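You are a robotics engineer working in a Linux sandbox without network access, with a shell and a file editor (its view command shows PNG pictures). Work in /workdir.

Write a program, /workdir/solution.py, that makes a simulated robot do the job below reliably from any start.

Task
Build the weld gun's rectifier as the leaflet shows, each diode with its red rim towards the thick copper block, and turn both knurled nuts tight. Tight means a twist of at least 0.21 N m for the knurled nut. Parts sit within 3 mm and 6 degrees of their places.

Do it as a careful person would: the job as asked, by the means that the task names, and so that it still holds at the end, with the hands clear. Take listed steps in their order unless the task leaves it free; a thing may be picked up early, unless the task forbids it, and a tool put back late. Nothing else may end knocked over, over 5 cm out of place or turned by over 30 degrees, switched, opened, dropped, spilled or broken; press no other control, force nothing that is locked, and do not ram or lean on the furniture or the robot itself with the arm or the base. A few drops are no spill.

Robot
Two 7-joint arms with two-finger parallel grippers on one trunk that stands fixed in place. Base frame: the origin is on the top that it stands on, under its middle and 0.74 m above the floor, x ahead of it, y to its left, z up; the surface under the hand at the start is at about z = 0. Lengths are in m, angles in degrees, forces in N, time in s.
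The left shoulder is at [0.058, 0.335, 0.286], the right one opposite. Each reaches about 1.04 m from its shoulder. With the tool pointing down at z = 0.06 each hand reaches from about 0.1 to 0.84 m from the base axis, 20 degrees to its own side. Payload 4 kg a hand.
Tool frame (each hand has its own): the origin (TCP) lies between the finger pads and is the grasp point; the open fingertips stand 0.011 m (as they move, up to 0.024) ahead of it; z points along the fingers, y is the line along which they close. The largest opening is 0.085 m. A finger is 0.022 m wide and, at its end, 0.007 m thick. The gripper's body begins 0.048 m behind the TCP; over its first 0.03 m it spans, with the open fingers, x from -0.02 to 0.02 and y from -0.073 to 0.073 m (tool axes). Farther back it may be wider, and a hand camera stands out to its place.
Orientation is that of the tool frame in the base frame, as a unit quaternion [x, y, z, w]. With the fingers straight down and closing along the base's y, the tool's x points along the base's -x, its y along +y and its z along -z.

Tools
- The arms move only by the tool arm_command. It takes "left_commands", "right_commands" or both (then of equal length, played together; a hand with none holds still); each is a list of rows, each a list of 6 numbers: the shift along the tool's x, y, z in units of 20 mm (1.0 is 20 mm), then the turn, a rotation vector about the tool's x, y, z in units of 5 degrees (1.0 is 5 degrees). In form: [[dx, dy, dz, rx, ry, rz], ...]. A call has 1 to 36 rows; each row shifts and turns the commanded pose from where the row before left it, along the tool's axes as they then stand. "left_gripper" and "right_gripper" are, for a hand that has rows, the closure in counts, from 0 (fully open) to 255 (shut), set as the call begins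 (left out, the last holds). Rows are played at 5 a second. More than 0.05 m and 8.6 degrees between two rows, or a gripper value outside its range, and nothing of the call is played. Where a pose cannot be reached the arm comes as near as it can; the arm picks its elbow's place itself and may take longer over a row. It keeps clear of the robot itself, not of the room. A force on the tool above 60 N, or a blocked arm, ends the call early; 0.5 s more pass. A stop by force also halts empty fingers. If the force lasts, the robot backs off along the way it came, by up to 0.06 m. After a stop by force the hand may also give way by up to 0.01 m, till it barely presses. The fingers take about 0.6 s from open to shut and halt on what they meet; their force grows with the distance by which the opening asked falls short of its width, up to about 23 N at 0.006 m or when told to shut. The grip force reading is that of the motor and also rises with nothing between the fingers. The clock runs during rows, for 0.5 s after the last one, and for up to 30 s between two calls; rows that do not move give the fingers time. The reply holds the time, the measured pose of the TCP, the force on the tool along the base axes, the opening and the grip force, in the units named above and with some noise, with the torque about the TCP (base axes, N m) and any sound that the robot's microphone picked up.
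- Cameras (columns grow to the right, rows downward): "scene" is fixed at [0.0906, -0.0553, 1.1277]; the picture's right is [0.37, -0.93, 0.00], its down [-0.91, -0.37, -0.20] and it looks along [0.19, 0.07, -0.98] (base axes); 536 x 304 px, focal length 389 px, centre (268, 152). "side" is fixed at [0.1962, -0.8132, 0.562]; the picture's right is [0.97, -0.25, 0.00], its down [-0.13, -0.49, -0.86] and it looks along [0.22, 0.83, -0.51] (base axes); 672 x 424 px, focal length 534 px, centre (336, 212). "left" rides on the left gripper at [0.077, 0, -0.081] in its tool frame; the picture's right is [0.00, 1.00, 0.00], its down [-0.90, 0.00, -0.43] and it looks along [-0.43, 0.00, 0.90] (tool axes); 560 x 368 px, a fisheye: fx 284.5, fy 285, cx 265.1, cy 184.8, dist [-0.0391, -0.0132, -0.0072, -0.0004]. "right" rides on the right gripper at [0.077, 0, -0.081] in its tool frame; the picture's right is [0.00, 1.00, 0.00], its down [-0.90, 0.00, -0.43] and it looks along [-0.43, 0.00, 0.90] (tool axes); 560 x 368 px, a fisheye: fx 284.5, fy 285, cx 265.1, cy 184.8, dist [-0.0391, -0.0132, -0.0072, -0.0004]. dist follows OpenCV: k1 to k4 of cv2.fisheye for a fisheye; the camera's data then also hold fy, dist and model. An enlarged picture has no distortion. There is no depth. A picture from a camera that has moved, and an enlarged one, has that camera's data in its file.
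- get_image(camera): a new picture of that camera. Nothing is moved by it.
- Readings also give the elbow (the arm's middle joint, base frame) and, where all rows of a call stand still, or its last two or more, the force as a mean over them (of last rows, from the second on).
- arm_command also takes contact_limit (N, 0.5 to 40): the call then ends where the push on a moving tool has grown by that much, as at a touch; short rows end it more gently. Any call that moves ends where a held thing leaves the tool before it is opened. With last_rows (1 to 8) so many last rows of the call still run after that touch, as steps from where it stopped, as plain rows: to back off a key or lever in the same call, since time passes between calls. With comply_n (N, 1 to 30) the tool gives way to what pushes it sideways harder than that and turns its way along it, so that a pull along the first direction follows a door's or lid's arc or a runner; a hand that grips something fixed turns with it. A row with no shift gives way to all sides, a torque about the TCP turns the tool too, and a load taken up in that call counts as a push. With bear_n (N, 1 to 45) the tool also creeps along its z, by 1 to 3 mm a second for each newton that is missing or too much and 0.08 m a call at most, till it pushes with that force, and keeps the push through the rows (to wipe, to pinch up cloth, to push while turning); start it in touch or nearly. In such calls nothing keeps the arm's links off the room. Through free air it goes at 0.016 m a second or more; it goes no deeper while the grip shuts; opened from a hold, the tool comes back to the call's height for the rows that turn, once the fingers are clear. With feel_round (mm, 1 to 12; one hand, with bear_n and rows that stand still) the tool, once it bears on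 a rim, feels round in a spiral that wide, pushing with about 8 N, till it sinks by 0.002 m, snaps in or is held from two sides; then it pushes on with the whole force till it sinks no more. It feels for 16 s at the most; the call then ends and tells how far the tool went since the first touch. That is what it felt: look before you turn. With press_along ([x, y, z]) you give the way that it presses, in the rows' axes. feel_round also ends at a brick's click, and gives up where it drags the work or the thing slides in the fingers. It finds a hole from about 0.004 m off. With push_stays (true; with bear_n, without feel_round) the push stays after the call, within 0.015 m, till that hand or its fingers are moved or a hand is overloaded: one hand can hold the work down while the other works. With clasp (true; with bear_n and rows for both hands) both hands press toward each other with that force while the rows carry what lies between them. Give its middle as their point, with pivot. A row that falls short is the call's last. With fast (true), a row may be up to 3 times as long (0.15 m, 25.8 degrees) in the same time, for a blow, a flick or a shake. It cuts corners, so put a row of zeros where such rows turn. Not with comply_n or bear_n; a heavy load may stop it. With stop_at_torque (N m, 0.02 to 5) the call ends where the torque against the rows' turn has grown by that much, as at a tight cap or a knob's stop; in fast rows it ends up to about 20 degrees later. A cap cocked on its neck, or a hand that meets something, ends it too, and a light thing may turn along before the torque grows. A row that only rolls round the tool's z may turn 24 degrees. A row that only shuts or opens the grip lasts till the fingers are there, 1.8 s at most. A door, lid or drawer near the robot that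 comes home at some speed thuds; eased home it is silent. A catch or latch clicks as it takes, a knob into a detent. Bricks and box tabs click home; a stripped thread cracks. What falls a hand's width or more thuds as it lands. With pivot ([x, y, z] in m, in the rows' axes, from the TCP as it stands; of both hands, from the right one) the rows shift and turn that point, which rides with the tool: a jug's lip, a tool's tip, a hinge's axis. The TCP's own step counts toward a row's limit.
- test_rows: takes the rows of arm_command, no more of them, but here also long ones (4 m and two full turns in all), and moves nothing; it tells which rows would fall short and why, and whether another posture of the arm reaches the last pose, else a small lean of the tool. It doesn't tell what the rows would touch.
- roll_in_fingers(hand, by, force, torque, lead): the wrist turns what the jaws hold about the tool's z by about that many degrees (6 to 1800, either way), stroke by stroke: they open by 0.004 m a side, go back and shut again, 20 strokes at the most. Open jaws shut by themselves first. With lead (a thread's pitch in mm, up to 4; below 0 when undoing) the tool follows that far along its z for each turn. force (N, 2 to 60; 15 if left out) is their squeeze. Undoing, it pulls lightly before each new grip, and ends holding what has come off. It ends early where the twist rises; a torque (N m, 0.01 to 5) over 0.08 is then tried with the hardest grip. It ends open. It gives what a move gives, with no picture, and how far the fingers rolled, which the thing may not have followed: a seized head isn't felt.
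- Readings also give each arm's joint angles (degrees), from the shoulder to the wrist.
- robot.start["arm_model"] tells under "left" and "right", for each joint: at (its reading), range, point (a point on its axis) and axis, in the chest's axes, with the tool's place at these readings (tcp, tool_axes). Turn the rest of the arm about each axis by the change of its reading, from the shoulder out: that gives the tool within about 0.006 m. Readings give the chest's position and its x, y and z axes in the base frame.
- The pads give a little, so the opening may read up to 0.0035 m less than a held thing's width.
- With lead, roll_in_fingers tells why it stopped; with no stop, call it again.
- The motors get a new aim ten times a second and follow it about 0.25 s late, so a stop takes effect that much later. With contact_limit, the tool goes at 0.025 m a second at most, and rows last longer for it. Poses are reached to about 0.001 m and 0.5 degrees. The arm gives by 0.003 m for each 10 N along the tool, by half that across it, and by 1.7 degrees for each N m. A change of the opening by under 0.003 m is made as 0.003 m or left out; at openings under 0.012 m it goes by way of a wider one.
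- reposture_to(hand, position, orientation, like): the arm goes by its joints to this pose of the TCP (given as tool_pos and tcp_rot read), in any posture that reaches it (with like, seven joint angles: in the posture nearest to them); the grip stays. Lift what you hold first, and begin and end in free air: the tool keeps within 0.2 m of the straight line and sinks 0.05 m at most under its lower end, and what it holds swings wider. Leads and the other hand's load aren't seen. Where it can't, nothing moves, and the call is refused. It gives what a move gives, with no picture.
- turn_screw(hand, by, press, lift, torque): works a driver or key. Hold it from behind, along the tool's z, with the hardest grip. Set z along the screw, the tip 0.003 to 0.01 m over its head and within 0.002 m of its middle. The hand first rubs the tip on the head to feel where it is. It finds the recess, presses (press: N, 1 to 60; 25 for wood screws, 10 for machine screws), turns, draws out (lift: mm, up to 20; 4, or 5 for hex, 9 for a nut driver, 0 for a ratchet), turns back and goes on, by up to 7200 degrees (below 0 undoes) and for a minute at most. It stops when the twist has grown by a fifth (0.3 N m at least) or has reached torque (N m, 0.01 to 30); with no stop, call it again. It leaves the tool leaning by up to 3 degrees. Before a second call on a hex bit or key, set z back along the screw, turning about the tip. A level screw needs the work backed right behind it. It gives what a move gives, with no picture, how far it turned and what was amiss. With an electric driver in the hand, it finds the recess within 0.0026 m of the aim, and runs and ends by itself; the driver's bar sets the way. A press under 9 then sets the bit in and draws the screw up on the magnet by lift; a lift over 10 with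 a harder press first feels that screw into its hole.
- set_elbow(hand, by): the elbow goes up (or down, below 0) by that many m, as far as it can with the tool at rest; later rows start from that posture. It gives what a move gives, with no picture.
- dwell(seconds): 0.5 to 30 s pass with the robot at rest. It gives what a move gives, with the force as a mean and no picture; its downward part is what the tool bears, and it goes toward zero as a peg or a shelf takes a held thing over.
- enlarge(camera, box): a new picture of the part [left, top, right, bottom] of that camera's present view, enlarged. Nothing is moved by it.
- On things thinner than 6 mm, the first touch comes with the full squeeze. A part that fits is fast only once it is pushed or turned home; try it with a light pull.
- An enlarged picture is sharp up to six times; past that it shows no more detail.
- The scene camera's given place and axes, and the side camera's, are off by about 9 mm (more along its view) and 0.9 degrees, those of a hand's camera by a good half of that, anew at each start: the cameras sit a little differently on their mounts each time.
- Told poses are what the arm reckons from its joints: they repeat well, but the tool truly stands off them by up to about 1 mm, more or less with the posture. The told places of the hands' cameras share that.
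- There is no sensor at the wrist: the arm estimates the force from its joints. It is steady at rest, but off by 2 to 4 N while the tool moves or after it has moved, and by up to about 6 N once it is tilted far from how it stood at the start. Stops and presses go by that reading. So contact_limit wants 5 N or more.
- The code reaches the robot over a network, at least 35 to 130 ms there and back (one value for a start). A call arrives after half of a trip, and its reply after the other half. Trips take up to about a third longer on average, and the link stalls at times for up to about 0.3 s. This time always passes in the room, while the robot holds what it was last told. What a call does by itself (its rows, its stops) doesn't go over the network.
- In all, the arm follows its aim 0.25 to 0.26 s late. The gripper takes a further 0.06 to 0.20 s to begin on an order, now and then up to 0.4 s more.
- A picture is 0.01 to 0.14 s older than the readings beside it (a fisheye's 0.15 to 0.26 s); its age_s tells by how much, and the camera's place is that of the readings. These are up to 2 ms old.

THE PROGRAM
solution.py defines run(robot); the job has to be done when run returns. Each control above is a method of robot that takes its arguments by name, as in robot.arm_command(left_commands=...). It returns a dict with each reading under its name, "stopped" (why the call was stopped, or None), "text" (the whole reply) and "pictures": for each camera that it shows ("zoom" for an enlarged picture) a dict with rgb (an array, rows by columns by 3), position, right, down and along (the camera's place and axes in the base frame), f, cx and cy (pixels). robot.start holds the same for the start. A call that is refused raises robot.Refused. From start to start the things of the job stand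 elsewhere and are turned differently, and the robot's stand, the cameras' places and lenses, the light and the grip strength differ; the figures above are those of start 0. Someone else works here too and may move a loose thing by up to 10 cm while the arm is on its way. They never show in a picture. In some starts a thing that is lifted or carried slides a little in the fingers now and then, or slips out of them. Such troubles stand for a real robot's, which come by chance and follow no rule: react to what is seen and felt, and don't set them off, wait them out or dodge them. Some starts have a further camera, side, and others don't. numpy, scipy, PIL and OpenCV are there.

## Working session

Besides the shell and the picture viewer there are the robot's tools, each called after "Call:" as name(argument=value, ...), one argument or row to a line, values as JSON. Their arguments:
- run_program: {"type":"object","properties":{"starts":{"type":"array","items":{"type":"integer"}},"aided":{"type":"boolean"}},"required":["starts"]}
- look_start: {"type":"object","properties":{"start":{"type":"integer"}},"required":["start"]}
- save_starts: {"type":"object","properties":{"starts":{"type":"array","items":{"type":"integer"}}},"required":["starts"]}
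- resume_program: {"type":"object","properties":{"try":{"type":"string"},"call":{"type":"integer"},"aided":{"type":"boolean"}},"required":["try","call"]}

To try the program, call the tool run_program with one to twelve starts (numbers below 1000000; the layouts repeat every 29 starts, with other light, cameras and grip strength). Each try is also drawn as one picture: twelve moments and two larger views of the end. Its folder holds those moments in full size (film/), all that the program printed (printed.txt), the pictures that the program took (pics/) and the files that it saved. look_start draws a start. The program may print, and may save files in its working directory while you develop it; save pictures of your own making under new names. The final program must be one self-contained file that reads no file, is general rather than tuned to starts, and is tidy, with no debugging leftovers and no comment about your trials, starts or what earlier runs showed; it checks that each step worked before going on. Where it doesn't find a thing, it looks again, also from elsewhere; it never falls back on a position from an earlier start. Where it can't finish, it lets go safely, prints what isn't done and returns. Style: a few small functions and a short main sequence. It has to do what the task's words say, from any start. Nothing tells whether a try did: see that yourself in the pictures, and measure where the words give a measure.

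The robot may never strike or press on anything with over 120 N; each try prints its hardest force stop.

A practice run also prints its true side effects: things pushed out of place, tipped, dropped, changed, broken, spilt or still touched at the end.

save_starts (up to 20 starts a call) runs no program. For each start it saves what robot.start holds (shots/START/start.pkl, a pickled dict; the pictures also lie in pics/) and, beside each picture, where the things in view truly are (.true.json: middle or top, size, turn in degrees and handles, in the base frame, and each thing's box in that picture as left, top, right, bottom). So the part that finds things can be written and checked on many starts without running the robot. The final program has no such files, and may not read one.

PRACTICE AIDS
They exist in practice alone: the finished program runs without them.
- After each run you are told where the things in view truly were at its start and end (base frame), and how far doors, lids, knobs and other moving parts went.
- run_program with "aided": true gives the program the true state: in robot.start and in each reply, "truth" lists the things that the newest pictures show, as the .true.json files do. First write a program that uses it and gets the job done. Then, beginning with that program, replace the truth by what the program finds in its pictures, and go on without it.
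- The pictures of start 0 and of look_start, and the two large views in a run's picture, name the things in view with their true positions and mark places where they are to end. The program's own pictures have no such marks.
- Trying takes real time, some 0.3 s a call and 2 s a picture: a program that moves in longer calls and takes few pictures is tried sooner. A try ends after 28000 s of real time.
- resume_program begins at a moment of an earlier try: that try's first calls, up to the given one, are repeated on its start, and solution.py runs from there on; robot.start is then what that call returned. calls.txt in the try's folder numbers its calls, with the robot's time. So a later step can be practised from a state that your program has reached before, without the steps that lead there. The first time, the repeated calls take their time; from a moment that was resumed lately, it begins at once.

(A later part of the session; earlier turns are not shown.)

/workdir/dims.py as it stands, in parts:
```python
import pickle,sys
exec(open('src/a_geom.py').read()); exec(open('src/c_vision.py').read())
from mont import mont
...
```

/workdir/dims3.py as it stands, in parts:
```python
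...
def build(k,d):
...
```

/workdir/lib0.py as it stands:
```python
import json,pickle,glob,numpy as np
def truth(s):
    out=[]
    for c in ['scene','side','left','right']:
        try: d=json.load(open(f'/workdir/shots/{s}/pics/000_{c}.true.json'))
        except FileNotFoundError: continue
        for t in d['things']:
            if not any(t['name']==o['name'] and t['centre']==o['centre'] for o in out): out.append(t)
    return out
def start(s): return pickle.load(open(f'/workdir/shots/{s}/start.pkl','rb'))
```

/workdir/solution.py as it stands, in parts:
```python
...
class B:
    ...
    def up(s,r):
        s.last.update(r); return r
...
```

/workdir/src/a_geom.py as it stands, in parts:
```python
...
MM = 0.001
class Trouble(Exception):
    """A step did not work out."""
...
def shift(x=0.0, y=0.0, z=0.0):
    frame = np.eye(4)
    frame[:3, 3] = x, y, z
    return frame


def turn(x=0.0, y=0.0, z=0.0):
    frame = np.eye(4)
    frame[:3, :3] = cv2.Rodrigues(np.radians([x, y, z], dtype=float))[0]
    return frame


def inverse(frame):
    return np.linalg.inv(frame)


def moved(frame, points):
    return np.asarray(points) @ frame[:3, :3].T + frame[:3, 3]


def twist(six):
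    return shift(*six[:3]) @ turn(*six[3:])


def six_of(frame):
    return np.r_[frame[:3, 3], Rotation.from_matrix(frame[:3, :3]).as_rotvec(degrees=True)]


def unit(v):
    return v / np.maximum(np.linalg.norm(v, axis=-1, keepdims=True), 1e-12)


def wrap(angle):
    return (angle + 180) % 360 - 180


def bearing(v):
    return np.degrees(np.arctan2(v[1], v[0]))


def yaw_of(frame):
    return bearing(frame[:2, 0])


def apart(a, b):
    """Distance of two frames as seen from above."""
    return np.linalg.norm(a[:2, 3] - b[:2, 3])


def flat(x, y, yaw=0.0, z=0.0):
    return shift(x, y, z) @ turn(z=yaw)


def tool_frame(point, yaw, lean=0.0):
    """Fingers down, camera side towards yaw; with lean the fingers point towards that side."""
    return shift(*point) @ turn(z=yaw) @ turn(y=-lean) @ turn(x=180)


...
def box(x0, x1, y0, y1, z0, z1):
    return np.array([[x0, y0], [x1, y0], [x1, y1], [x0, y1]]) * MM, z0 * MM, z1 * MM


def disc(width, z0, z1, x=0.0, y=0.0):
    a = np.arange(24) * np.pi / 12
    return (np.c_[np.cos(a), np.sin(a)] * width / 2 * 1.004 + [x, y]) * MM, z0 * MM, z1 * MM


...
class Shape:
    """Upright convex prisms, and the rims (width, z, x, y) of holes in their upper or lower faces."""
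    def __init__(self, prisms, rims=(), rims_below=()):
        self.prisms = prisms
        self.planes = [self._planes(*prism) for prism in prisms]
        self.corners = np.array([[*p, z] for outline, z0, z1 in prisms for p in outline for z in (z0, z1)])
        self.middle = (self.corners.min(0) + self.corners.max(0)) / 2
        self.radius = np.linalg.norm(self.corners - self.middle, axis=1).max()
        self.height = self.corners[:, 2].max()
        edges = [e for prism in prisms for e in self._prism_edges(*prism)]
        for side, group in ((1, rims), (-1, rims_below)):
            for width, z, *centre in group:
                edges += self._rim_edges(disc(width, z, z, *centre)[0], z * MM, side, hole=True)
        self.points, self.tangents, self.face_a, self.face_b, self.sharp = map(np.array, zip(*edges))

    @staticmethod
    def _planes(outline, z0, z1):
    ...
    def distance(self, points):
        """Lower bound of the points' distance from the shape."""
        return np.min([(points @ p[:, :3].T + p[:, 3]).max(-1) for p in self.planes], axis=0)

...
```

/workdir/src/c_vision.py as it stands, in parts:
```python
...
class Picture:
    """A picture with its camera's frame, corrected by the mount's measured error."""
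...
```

View /workdir/tmp/m.png

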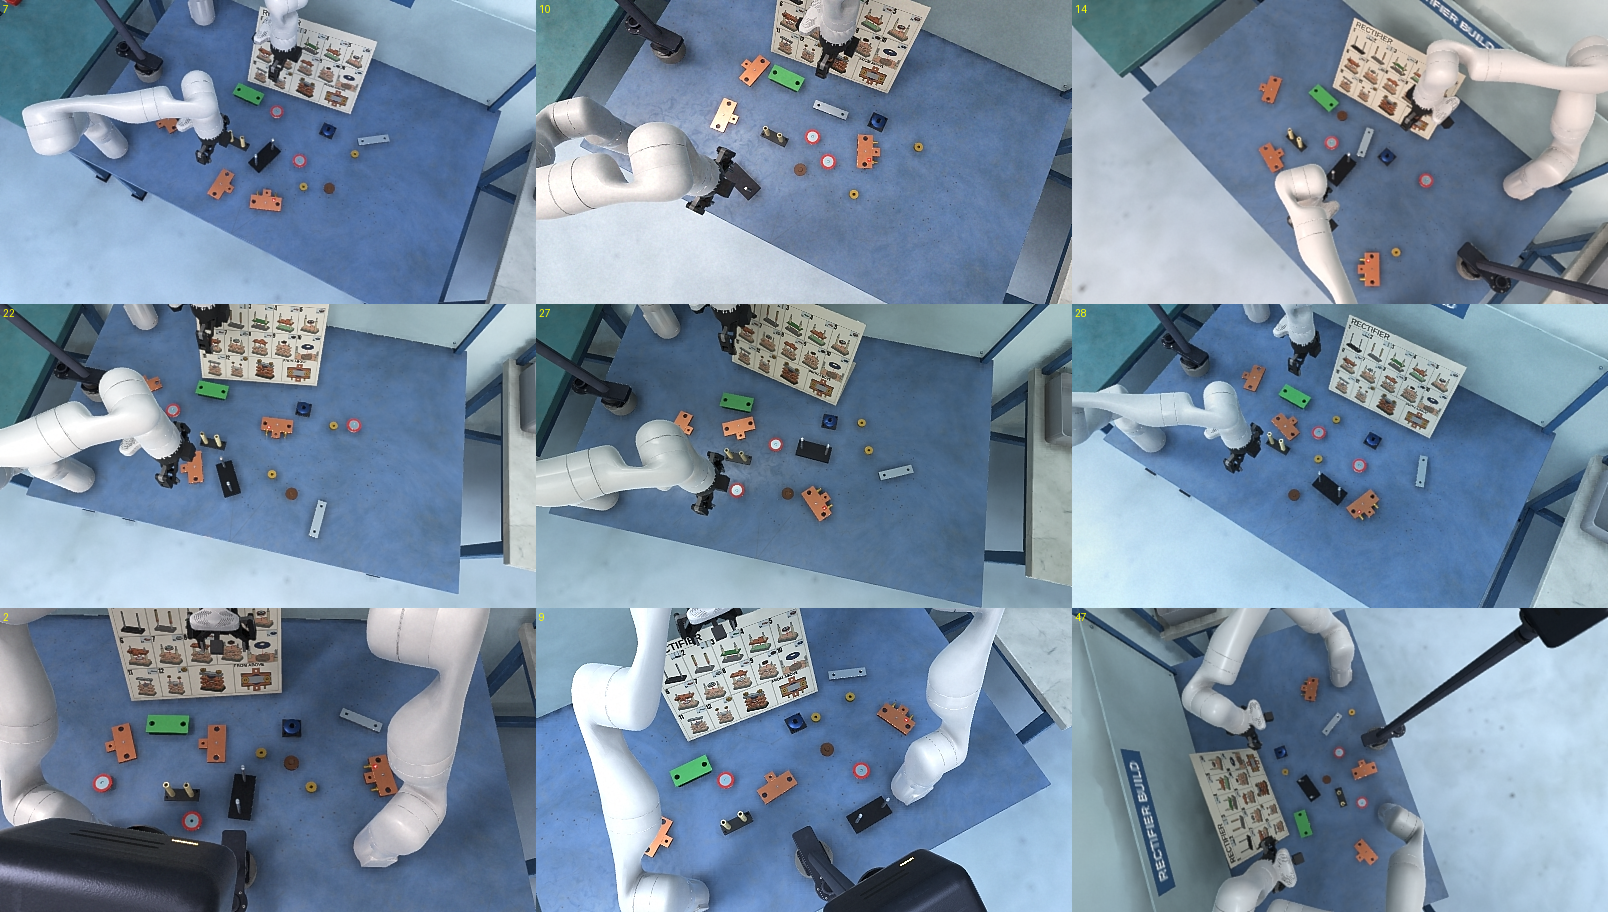

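View /workdir/tmp/m2.png

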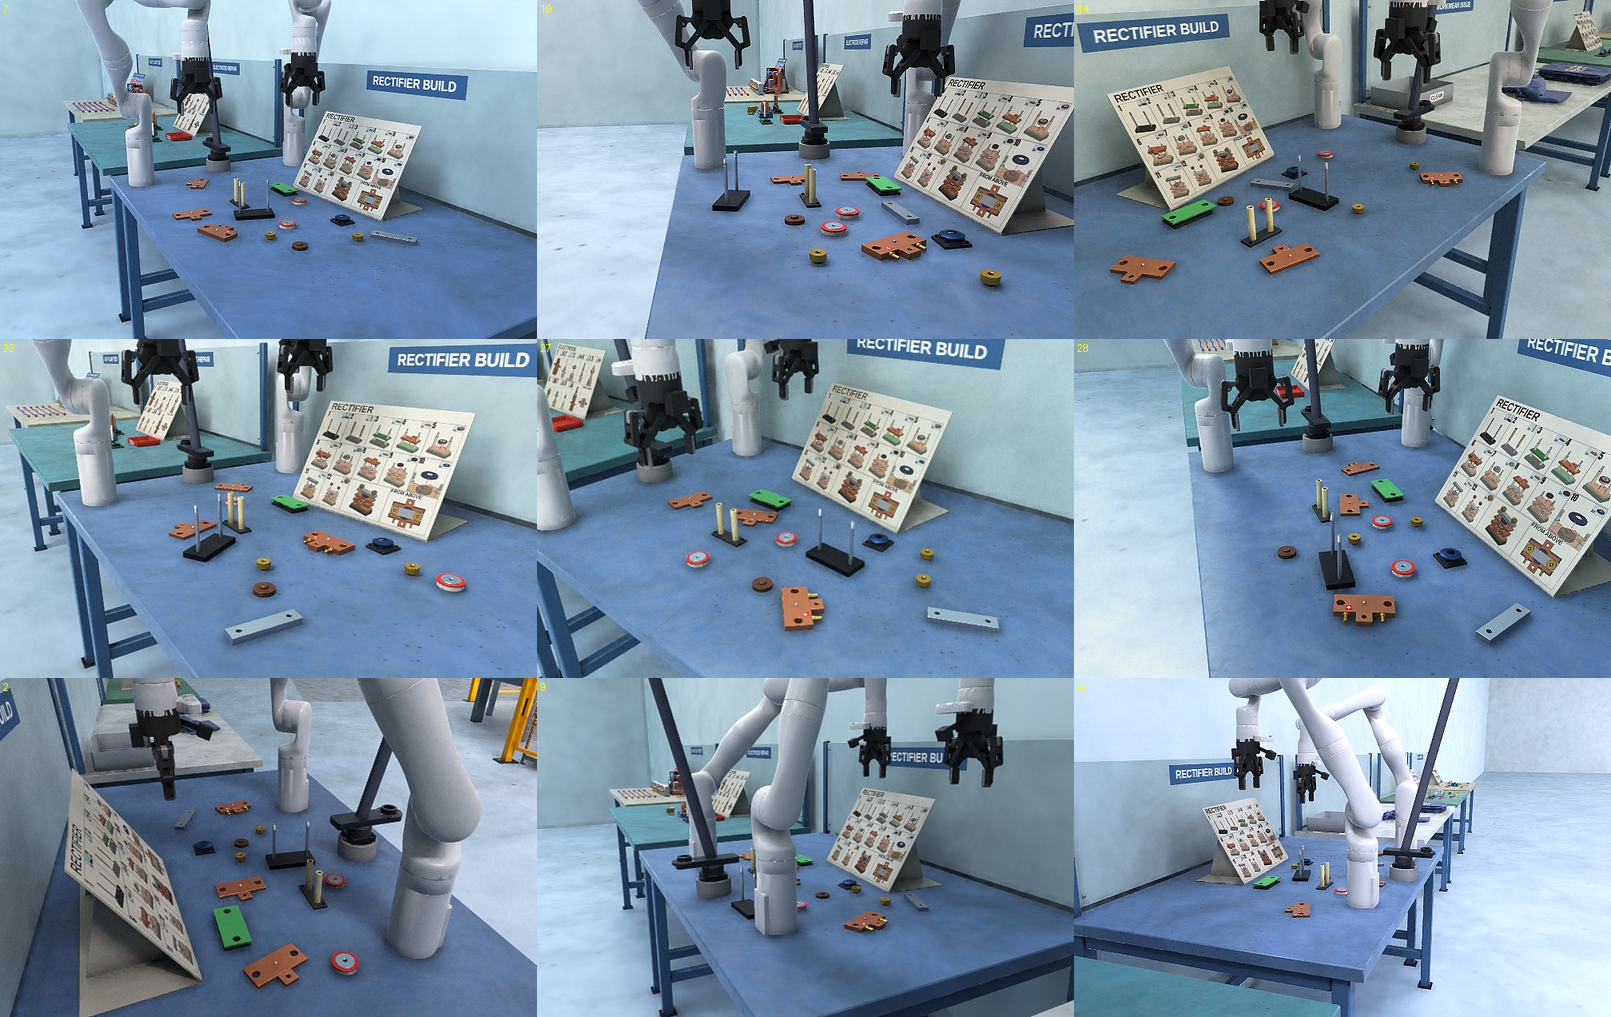

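```bash
cd /workdir; python3 - <<'E'
s=open('src/a_geom.py').read()
s=s.replace("""        self.points, self.tangents, self.face_a, self.face_b, self.sharp = map(np.array, zip(*edges))
""","""        self.points, self.tangents, self.face_a, self.face_b, self.sharp = map(np.array, zip(*edges))
        self.probes = np.vstack([self.corners, self.points[::1 + len(self.points) // 400]])
""")
s=s.replace('''def tool_frame(''','''def raised(frame, by):
    return shift(z=by) @ frame


def aimed(start, end):
    """A frame at start whose z points at end."""
    v = np.subtract(end, start)
    return flat(*start[:2], bearing(v), start[2]) @ turn(y=bearing([v[2], np.hypot(*v[:2])]))


def tool_frame(''')
open('src/a_geom.py','w').write(s)
E
cat > src/d_arm.py <<'E'


# ---------------------------------------------------------------- the arms

SHOULDERS = {'left': np.array([0.06, 0.33, 0.286]), 'right': np.array([0.06, -0.33, 0.286])}
UPPER_ARM, FOREARM, HAND = 0.4209, 0.3143, 0.3095
JOINT_RANGE = np.array([[-150, -60, 16, -160, 6, -158], [150, 120, 141, 160, 113, 158]])
ROW_UNITS = np.array([0.02] * 3 + [5.0] * 3)
OPEN = 85 * MM


def fingertips(opening):
    """How far the fingertips stand ahead of the TCP."""
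    return np.interp(opening / MM, [0, 28.7, 51.6, 72.5, 85.3], [23.8, 23.6, 20.4, 15.5, 10.8]) * MM


@lru_cache(maxsize=None)
def hand_shape(opening_mm):
    half, tip = opening_mm / 2, fingertips(opening_mm * MM) / MM
    wide = max(half + 31, 62)
    prisms = [box(-20, 20, -wide, wide, -100, -30), disc(80, -200, -100), box(66, 100, -15, 15, -114, -80),
              box(36, 80, -12, 12, -128, -100), box(-54, -36, -19, 19, -120, -83), box(33, 77, -46, 46, -162, -140)]
    for thick, back, front in ((7.5, tip - 16, tip), (15, tip - 36, tip - 16), (26, -30, tip - 36)):
        prisms += [box(-11, 11, half, half + thick, back, front), box(-11, 11, -half - thick, -half, back, front)]
    return Shape(prisms)


def posture(side, tool):
    """Base, shoulder, elbow and three wrist angles for a tool frame, with the elbow up. None if out of reach."""
    wrist = moved(tool, [0, 0, -HAND]) - SHOULDERS[side]
    elbow = np.arccos(np.clip((wrist @ wrist - UPPER_ARM ** 2 - FOREARM ** 2) / (2 * UPPER_ARM * FOREARM), -1, 1))
    shoulder = (bearing([wrist[2], np.hypot(*wrist[:2])])
                - bearing([UPPER_ARM + FOREARM * np.cos(elbow), FOREARM * np.sin(elbow)]))
    forearm = turn(z=bearing(wrist)) @ turn(y=shoulder + np.degrees(elbow))
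    m = inverse(forearm) @ tool @ turn(z=180)
    angles = np.array([bearing(wrist), shoulder, np.degrees(elbow),
                       bearing(m[:2, 2]), bearing([m[2, 2], np.hypot(*m[:2, 2])]), bearing([-m[2, 0], m[2, 1]])])
    return angles if (angles > JOINT_RANGE[0]).all() and (angles < JOINT_RANGE[1]).all() else None


def linkage(side, angles):
    """The elbow's place, the wrist's place and the tool frame of a posture."""
    elbow = shift(*SHOULDERS[side]) @ turn(z=angles[0]) @ turn(y=angles[1]) @ shift(z=UPPER_ARM)
    wrist = elbow @ turn(y=angles[2]) @ shift(z=FOREARM)
    tool = wrist @ turn(z=angles[3]) @ turn(y=angles[4]) @ turn(z=angles[5] + 180) @ shift(z=HAND)
    return elbow[:3, 3], wrist[:3, 3], tool


def line(start, end, step=0.04):
    """Frames along a straight move, the start left out."""
    change = six_of(inverse(start) @ end)
    count = 1 + int(max(np.linalg.norm(change[:3]) / step, np.linalg.norm(change[3:]) / min(8.0, 400 * step)))
    return [start @ twist(change * (i + 1) / count) for i in range(count)]


class Arm:
    def __init__(self, cell, side):
        self.cell, self.side = cell, side
        self.shoulder = SHOULDERS[side]
        self.lens = cell.robot.start['pictures'][side]
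        self.camera = inverse(self.tool) @ Picture(self.lens).told
        self.mount = np.eye(4)
        self.load, self.hold = None, None

    def read(self, name):
        return np.array(self.cell.readings[f'{self.side}_{name}'])

    @property
    def tool(self):
        frame = shift(*self.read('tool_pos'))
        frame[:3, :3] = Rotation.from_quat(self.read('tcp_rot')).as_matrix()
        return frame

    @property
    def opening(self):
        return float(self.read('gripper_width'))

    @property
    def other(self):
        return next(arm for arm in self.cell.arms if arm is not self)

    def follow(self, frames, rest=1, **options):
        """Plays the frames as rows. Returns why the arm stopped early, if it did."""
        frames = [self.tool, *frames]
        rows = [(six_of(inverse(a) @ b) / ROW_UNITS).tolist() for a, b in zip(frames, frames[1:])] + [[0] * 6] * rest
        for i in range(0, len(rows), 36):
            stopped = self.cell.call('arm_command', **{f'{self.side}_commands': rows[i:i + 36]}, **options)
            if stopped:
                return stopped
        return None

    def slide(self, goal, step=0.03, **options):
        return self.follow(line(self.tool, goal, step), **options)

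    def settle(self, goal, within=0.2 * MM):
        """Takes out what is left of the way to the goal."""
        for _ in range(4):
            miss = six_of(inverse(self.tool) @ goal)
            if np.linalg.norm(miss[:3]) < within and np.linalg.norm(miss[3:]) < within * 1000:
                break
            self.slide(goal, 0.01, rest=2)

    def jaws(self, opening):
        counts = np.interp(opening / MM, [0, 28.7, 51.6, 72.5, 85.3], [255, 170, 100, 40, 0])
        self.follow([], rest=3, **{f'{self.side}_gripper': int(counts)})
E
cat > src/e_route.py <<'E'


# ---------------------------------------------------------------- keeping clear and getting about

COLUMN = Shape([disc(100, 0, 340)])
LINKS = [Shape([disc(104, -50, length / MM + 50)]) for length in (UPPER_ARM, FOREARM, HAND - 0.24)]
MAST = [(Shape([disc(100, 0, 80), box(-120, 62, -25, 25, 80, 102)]), np.eye(4)),
        (Shape([disc(36, 0, 900)]), aimed([0, 0, 0.1], [-0.1, 0, 0.44]))]
LINK_RADIUS = 0.052
HEADROOM = 0.14


def gap(shape, frame, obstacles):
    """The least distance between a shape and the obstacles, up to 5 cm."""
    least = 0.05
    for other, other_frame in obstacles:
        into_other = inverse(other_frame) @ frame
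        if other.distance(moved(into_other, shape.middle)) < shape.radius + least:
            least = min(least, other.distance(moved(into_other, shape.probes)).min(),
                        shape.distance(moved(inverse(into_other), other.probes)).min())
    return least


def hand_of(arm):
    return hand_shape(round(arm.opening / MM)), arm.tool


def body_of(arm):
    """The whole arm as obstacles."""
    joints = arm.shoulder, arm.read('elbow'), moved(arm.tool, [0, 0, -HAND]), arm.tool[:3, 3]
    links = [(link, aimed(a, b)) for link, a, b in zip(LINKS, joints, joints[1:])]
    return links + [hand_of(arm)]


def clearance(side, tool, opening, obstacles, load=None):
    """How much room an arm has in a pose; below zero if it collides or cannot get there."""
    angles = posture(side, tool)
    if angles is None:
        return -1.0
    elbow, wrist, _ = linkage(side, angles)
    joints = SHOULDERS[side], elbow, wrist, moved(tool, [0, 0, -0.2])
    spine = np.vstack([np.linspace(a, b, 9)[1:] for a, b in zip(joints, joints[1:])])[2:]
    hand = hand_shape(round(opening / MM))
    if moved(tool, hand.corners)[:, 2].min() < 0.5 * MM:
        return -1.0
    links = min(other.distance(moved(inverse(frame), spine)).min() for other, frame in obstacles) - LINK_RADIUS
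    return min(links, gap(hand, tool, obstacles), gap(load[0], tool @ load[1], obstacles) if load else 1.0)


def sweep(side, start, end):
    """Frames along the move that turns all joints evenly."""
    a, b = posture(side, start), posture(side, end)
    fine = [linkage(side, q)[2] for q in np.linspace(a, b, 241)]
    steps = np.array([six_of(inverse(p) @ q) for p, q in zip(fine, fine[1:])])
    rows = np.maximum(np.linalg.norm(steps[:, :3], axis=1) / 0.04, np.linalg.norm(steps[:, 3:], axis=1) / 7.5)
    done = np.r_[0, np.cumsum(rows)]
    marks = np.interp(np.linspace(0, done[-1], 2 + int(done[-1]))[1:], done, np.linspace(0, 1, 241))
    return [linkage(side, a + (b - a) * s)[2] for s in marks]


def overhead(side, tool, height):
    """The pose lifted to a height, and moved along the arm's direction as far as its reach needs."""
    lifted = raised(tool, max(0.0, height - tool[2, 3]))
    away = unit((moved(tool, [0, 0, -HAND]) - SHOULDERS[side]) * [1, 1, 0])
    for by in sorted(np.arange(-0.3, 0.15, 0.01), key=abs):
        if posture(side, shift(*away * by) @ lifted) is not None:
            return shift(*away * by) @ lifted
    return None


def routes(arm, goal):
    """Ways to the goal, the plainest first."""
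    here = arm.tool
    hang = moved(arm.hold, arm.load.shape.corners)[:, 2].max() if arm.load else 0.025
    if apart(here, goal) < 0.1 and np.linalg.norm(six_of(inverse(here) @ goal)[3:]) < 30:
        yield line(here, goal, 0.03)
    for height in HEADROOM + hang + np.array([0, 0.07, 0.14, 0.21]):
        a, b = overhead(arm.side, here, height), overhead(arm.side, goal, height)
        if a is not None and b is not None:
            yield line(here, a, 0.03) + sweep(arm.side, a, b) + [b] + line(b, goal, 0.03)


def best_route(arm, goal):
    obstacles = arm.cell.obstacles(arm.load) + body_of(arm.other)
    load = arm.load and (arm.load.shape, arm.hold)
    ends = [clearance(arm.side, tool, arm.opening, obstacles, load) for tool in (arm.tool, goal)]
    best = 2 * MM, None
    for frames in routes(arm, goal) if ends[1] > 0 else ():
        room = min(clearance(arm.side, tool, arm.opening, obstacles, load) for tool in frames)
        if room > max(2 * MM, min(0.025, *ends) - 2 * MM):
            return frames
        best = max(best, (room, frames), key=lambda pair: pair[0])
    return best[1]


def travel(arm, goal, rest=2):
    """Goes to the goal through free air, with the elbow kept up."""
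    frames = best_route(arm, goal)
    if frames is None:
        raise Trouble(f'the {arm.side} hand has no free way')
    stopped = arm.follow(frames, rest)
    if stopped or np.linalg.norm(arm.tool[:3, 3] - goal[:3, 3]) > 0.015:
        raise Trouble(f'the {arm.side} hand did not get there: {stopped}')
E
cat > build.sh <<'E'
#!/bin/bash
# usage: build.sh [extra files]  -> solution.py
cd /workdir; cat src/[a-z]_*.py "$@" > solution.py; python3 -c "import ast;ast.parse(open('/workdir/solution.py').read())" && wc -l solution.py
E
chmod +x build.sh
cat > e3.py <<'E'

import pickle, time
np.set_printoptions(precision=2,suppress=True,linewidth=200)
class Cell:
    def __init__(s,robot):
        s.robot=robot; s.readings=dict(robot.start); s.arms=[Arm(s,h) for h in('left','right')]
        s.fixed=MAST+[(COLUMN,flat(*p[:2])) for p in SHOULDERS.values()]
    def call(s,control,**k):
        r=getattr(s.robot,control)(**k); s.readings.update(r); return r['stopped']
    def obstacles(s,skip=None): return s.fixed
def show(arm,goal,tag):
    m=six_of(inverse(arm.tool)@goal); q=posture(arm.side,arm.tool)
    e=np.linalg.norm(arm.read('elbow')-linkage(arm.side,q)[0]) if q is not None else -1
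    print(tag,arm.side[0],'t %.1f'%arm.cell.readings['t'],m[:3]*1000,m[3:],'elbow %.3f'%e,arm.read('joint angles').round())
def run(robot):
    t0=time.time(); c=Cell(robot); log=[]
    L,R=c.arms
    for a in c.arms:
        g=raised(a.tool,.40-a.tool[2,3]); a.slide(g); show(a,g,'up')
    for a,s in((L,1),(R,-1)):
        g=tool_frame([.30,.27*s,.44],180,0)
        g=shift(.30,.25*s,.44)@turn(z=yaw_of(a.tool))@turn(x=180); a.slide(g); show(a,g,'in')
        c.call('set_elbow',hand=a.side,by=.2); show(a,g,'elbow')
    def pics(tag,cams):
        for cam in cams:
            p=robot.get_image(camera=cam)['pictures'][cam]; log.append((tag,cam,p))
    for tag,x,y,z,lean in(('A',.33,.19,.46,20),('B',.52,.19,.48,42)):
        for a,s in((L,1),(R,-1)):
            g=tool_frame([x,y*s,z],0,lean); travel(a,g); show(a,g,tag)
            if tag=='A': c.call('set_elbow',hand=a.side,by=.2); show(a,g,'elbow')
        pics(tag,['left','right','scene'])
    for i in range(3):
        R.slide(g,.01,rest=2); show(R,g,'settle')
    pickle.dump(log,open('log.pkl','wb')); print('real',time.time()-t0)
E
./build.sh e3.py; cat > /tmp/t.py <<'E'
exec(open('/workdir/solution.py').read())
import sys; sys.path.insert(0,'/workdir')
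from lib0 import *
for s in (0,7,14):
    S=start(s)
    class Rb: start=S
    c=Cell(Rb)
    for a in c.arms:
        q=posture(a.side,a.tool); print(q,a.read('joint angles'),six_of(inverse(a.tool)@linkage(a.side,q)[2]) if q is not None else None)
for tag,x,y,z,lean in(('A',.33,.19,.46,20),('B',.52,.19,.48,42)): print(posture('left',tool_frame([x,y,z],0,lean)))
bad=0
for s in range(49):
    S=start(s)
    class Rb: start=S
    c=Cell(Rb)
    print(s,[(a.tool[:3,3],round(yaw_of(a.tool)),round(float(a.read('joint angles')[6])),posture(a.side,a.tool) is not None) for a in c.arms])
E
python3 /tmp/t.py
```

```text
524 solution.py
None [-17.4  24.4 -42.   89.3  16.9  72.8 152.9] None
[  25.79   16.69   92.93    0.05   70.48 -154.23] [ -2.8  21.2 -39.8  91.9  14.   72.  140.6] [ 0.  0.  0. -0. -0. -0.]
[-29.28  34.18  55.58  -0.    90.24 150.72] [ 18.1  36.2 -24.4  54.9  14.1  91.3 142.1] [ 0.  0.  0. -0.  0. -0.]
None [-33.8  34.6 -76.1  84.5  33.5  86.7 138.3] None
None [-33.8  25.6 -63.   86.   22.8  82.3 150. ] None
[  27.34   16.05   81.57    0.05   82.48 -152.67] [ -0.5  20.5 -40.5  80.6  13.2  83.8 140.4] [-0.  0.  0. -0. -0. -0.]
[-40.46 -12.88  92.89  12.88  84.65 -39.93]
[-28.97  -3.43  92.73  23.36  54.81 -36.34]
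0 [(array([0.48, 0.24, 0.27]), 180, 153, False), (array([ 0.43, -0.15,  0.27]), 180, 141, True)]
1 [(array([0.41, 0.2 , 0.27]), 180, 148, False), (array([ 0.44, -0.13,  0.29]), 180, 139, True)]
2 [(array([0.46, 0.03, 0.25]), -180, 137, True), (array([ 0.44, -0.38,  0.32]), -180, -151, False)]
3 [(array([0.5 , 0.22, 0.25]), 180, 131, False), (array([ 0.44, -0.14,  0.29]), 180, 142, True)]
4 [(array([0.44, 0.14, 0.35]), 180, 144, True), (array([ 0.39, -0.24,  0.38]), 180, 140, False)]
5 [(array([0.44, 0.13, 0.31]), -180, 143, True), (array([ 0.46, -0.28,  0.26]), 180, 132, False)]
6 [(array([0.44, 0.12, 0.25]), 180, 139, True), (array([ 0.44, -0.32,  0.27]), -180, 133, False)]
7 [(array([0.54, 0.06, 0.33]), 180, 142, True), (array([ 0.48, -0.26,  0.31]), 180, 138, False)]
8 [(array([0.4 , 0.42, 0.35]), -180, -159, False), (array([ 0.45, -0.08,  0.33]), 180, 142, True)]
9 [(array([ 0.54, -0.02,  0.33]), 180, 142, True), (array([ 0.44, -0.53,  0.34]), 180, -140, True)]
10 [(array([0.54, 0.09, 0.25]), 180, 142, True), (array([ 0.44, -0.31,  0.3 ]), -180, 137, False)]
11 [(array([0.44, 0.14, 0.35]), -180, 145, True), (array([ 0.52, -0.4 ,  0.32]), -180, -148, False)]
12 [(array([0.42, 0.18, 0.33]), 180, 149, True), (array([ 0.43, -0.17,  0.28]), 180, 141, True)]
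13 [(array([ 0.54, -0.04,  0.34]), 180, 139, True), (array([ 0.52, -0.55,  0.26]), 180, -138, True)]
14 [(array([0.47, 0.27, 0.32]), -180, 150, False), (array([ 0.44, -0.13,  0.34]), 180, 140, True)]
15 [(array([0.54, 0.03, 0.28]), -180, 141, True), (array([ 0.48, -0.35,  0.29]), -180, -150, False)]
16 [(array([0.42, 0.19, 0.3 ]), 180, 150, False), (array([ 0.41, -0.2 ,  0.34]), 180, 138, False)]
17 [(array([0.46, 0.06, 0.27]), 180, 137, True), (array([ 0.46, -0.3 ,  0.33]), 180, 141, False)]
18 [(array([0.48, 0.26, 0.33]), 180, 150, False), (array([ 0.5 , -0.22,  0.25]), 180, 143, False)]
19 [(array([0.54, 0.06, 0.32]), 180, 142, True), (array([ 0.47, -0.41,  0.34]), -180, -142, False)]
20 [(array([0.51, 0.18, 0.24]), -180, 141, False), (array([ 0.5 , -0.21,  0.25]), 180, 140, False)]
21 [(array([0.37, 0.09, 0.34]), 180, 138, True), (array([ 0.49, -0.24,  0.25]), -180, 140, False)]
22 [(array([0.45, 0.08, 0.32]), 180, 141, True), (array([ 0.47, -0.28,  0.3 ]), 180, 137, False)]
23 [(array([0.43, 0.15, 0.24]), 180, 139, True), (array([ 0.49, -0.23,  0.29]), -180, 145, False)]
24 [(array([0.42, 0.19, 0.33]), 180, 142, False), (array([ 0.47, -0.27,  0.29]), 180, 135, False)]
25 [(array([0.37, 0.08, 0.34]), -180, 137, True), (array([ 0.46, -0.29,  0.27]), 180, 133, False)]
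26 [(array([0.51, 0.44, 0.24]), 180, -141, False), (array([0.38, 0.01, 0.28]), -180, 134, True)]
27 [(array([0.43, 0.16, 0.29]), 180, 144, True), (array([ 0.48, -0.26,  0.25]), 180, 144, False)]
28 [(array([0.45, 0.1 , 0.24]), 180, 139, True), (array([ 0.48, -0.25,  0.25]), 180, 136, False)]
29 [(array([0.43, 0.17, 0.31]), 180, 146, True), (array([ 0.48, -0.25,  0.25]), 180, 140, False)]
30 [(array([0.47, 0.27, 0.33]), -180, 149, False), (array([ 0.49, -0.23,  0.27]), 180, 140, False)]
31 [(array([0.44, 0.12, 0.31]), -180, 141, True), (array([ 0.46, -0.28,  0.33]), 180, 140, False)]
32 [(array([0.43, 0.16, 0.28]), 180, 144, True), (array([ 0.43, -0.17,  0.34]), 180, 144, True)]
33 [(array([0.45, 0.08, 0.38]), 180, 142, True), (array([ 0.47, -0.27,  0.31]), -180, 142, False)]
34 [(array([0.43, 0.16, 0.33]), -180, 146, True), (array([ 0.49, -0.23,  0.31]), 180, 140, False)]
35 [(array([0.36, 0.1 , 0.34]), 180, 138, True), (array([ 0.5 , -0.35,  0.25]), -180, -152, False)]
36 [(array([0.37, 0.08, 0.34]), 180, 137, True), (array([ 0.45, -0.31,  0.28]), 180, 134, False)]
37 [(array([0.47, 0.42, 0.32]), 180, -143, False), (array([0.38, 0.01, 0.27]), 180, 133, True)]
38 [(array([ 0.38, -0.04,  0.35]), -180, 131, True), (array([ 0.44, -0.61,  0.27]), 180, -136, True)]
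39 [(array([0.46, 0.04, 0.26]), 180, 136, True), (array([ 0.46, -0.29,  0.26]), 180, 132, False)]
40 [(array([0.45, 0.08, 0.28]), 180, 138, True), (array([ 0.46, -0.3 ,  0.29]), 180, 135, False)]
41 [(array([0.49, 0.24, 0.25]), -180, 132, False), (array([ 0.43, -0.17,  0.34]), -180, 144, True)]
42 [(array([ 0.54, -0.07,  0.31]), 180, 142, True), (array([ 0.4 , -0.48,  0.3 ]), -180, -146, True)]
43 [(array([0.45, 0.3 , 0.26]), 180, 141, False), (array([ 0.45, -0.1 ,  0.29]), 180, 139, True)]
44 [(array([0.45, 0.09, 0.27]), 180, 138, True), (array([ 0.48, -0.34,  0.3 ]), -180, 150, False)]
45 [(array([0.43, 0.17, 0.27]), 180, 143, True), (array([ 0.43, -0.17,  0.3 ]), 180, 143, True)]
46 [(array([0.45, 0.1 , 0.3 ]), 180, 138, True), (array([ 0.45, -0.31,  0.28]), -180, 134, False)]
47 [(array([0.46, 0.29, 0.35]), -180, 148, False), (array([ 0.44, -0.13,  0.26]), 180, 139, True)]
48 [(array([0.54, 0.08, 0.29]), -180, 140, True), (array([ 0.46, -0.29,  0.33]), 180, 141, False)]
```

```bash
cd /workdir; python3 - <<'E'
s=open('src/d_arm.py').read()
s=s.replace('''with the elbow up. None if out of reach."""''','''with the elbow up."""''')
s=s.replace('''    angles = np.array([bearing(wrist), shoulder, np.degrees(elbow),
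                       bearing(m[:2, 2]), bearing([m[2, 2], np.hypot(*m[:2, 2])]), bearing([-m[2, 0], m[2, 1]])])
    return angles if (angles > JOINT_RANGE[0]).all() and (angles < JOINT_RANGE[1]).all() else None
''','''    return np.array([bearing(wrist), shoulder, np.degrees(elbow),
                     bearing(m[:2, 2]), bearing([m[2, 2], np.hypot(*m[:2, 2])]), bearing([-m[2, 0], m[2, 1]])])


def reaches(side, tool, joints=6):
    angles = posture(side, tool)
    return ((angles > JOINT_RANGE[0]) & (angles < JOINT_RANGE[1]))[:joints].all()
''')
s=s.replace('''    @property
    def other(self):''','''    @property
    def roll(self):
        return self.read('joint angles')[6] * (1 if self.side == 'left' else -1)

    @property
    def other(self):''')
open('src/d_arm.py','w').write(s)
s=open('src/e_route.py').read()
s=s.replace('''; below zero if it collides or cannot get there."""
    angles = posture(side, tool)
    if angles is None:
        return -1.0
    elbow, wrist, _ = linkage(side, angles)
''','''; below zero if it collides."""
    elbow, wrist, _ = linkage(side, posture(side, tool))
''')
s=s.replace('''def sweep(side, start, end):
    """Frames along the move that turns all joints evenly."""
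    a, b = posture(side, start), posture(side, end)
''','''def sweep(arm, start, end):
    """Frames along the move that turns all joints evenly."""
    side = arm.side
    a, b = posture(side, start), posture(side, end)
    a[5] = arm.roll + wrap(a[5] - arm.roll)
''')
s=s.replace("if posture(side, shift(*away * by) @ lifted) is not None:","if reaches(side, shift(*away * by) @ lifted, joints=5):")
s=s.replace("sweep(arm.side, a, b)","sweep(arm, a, b)")
s=s.replace("if ends[1] > 0 else ()","if ends[1] > 0 and reaches(arm.side, goal) else ()")
open('src/e_route.py','w').write(s)
s=open('e3.py').read()
a=s.index("    for a in c.arms:\n        g=raised"); b=s.index("    def pics")
s=s[:a]+'''    for a in c.arms:
        g=overhead(a.side,a.tool,.36); a.slide(g); show(a,g,'up')
'''+s[b:]
s=s.replace("(('A',.33,.19,.46,20),('B',.52,.19,.48,42))","(('A',.36,.2,.46,20),('B',.56,.2,.48,42))").replace(" if q is not None else -1","")
s=s.replace("""        for a,s in((L,1),(R,-1)):
            g=tool_frame([x,y*s,z],0,lean)""","""        for a,s in sorted(((L,1),(R,-1)),key=lambda p:-(p[0].other.tool[1,3]*-p[1])):
            g=tool_frame([x,y*s,z],0,lean)""")
open('e3.py','w').write(s)
E
./build.sh e3.py; cat > /tmp/t.py <<'E'
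exec(open('/workdir/solution.py').read())
import sys; sys.path.insert(0,'/workdir')
from lib0 import *
for s in (0,9,14,26):
    S=start(s)
    class Rb: start=S
    c=Cell(Rb)
    for a,k in zip(c.arms,(1,-1)):
        t=time.time(); r=best_route(a,tool_frame([.36,.2*k,.46],0,20)); print(s,a.side,r and len(r),time.time()-t)
E
python3 /tmp/t.py
```

```text
527 solution.py
0 left 28 0.060430049896240234
0 right 28 0.04221177101135254
9 left 28 0.04277920722961426
9 right 28 0.04990124702453613
14 left 28 0.04235982894897461
14 right 28 0.04215550422668457
26 left 28 0.05636143684387207
26 right 28 0.041986703872680664
```

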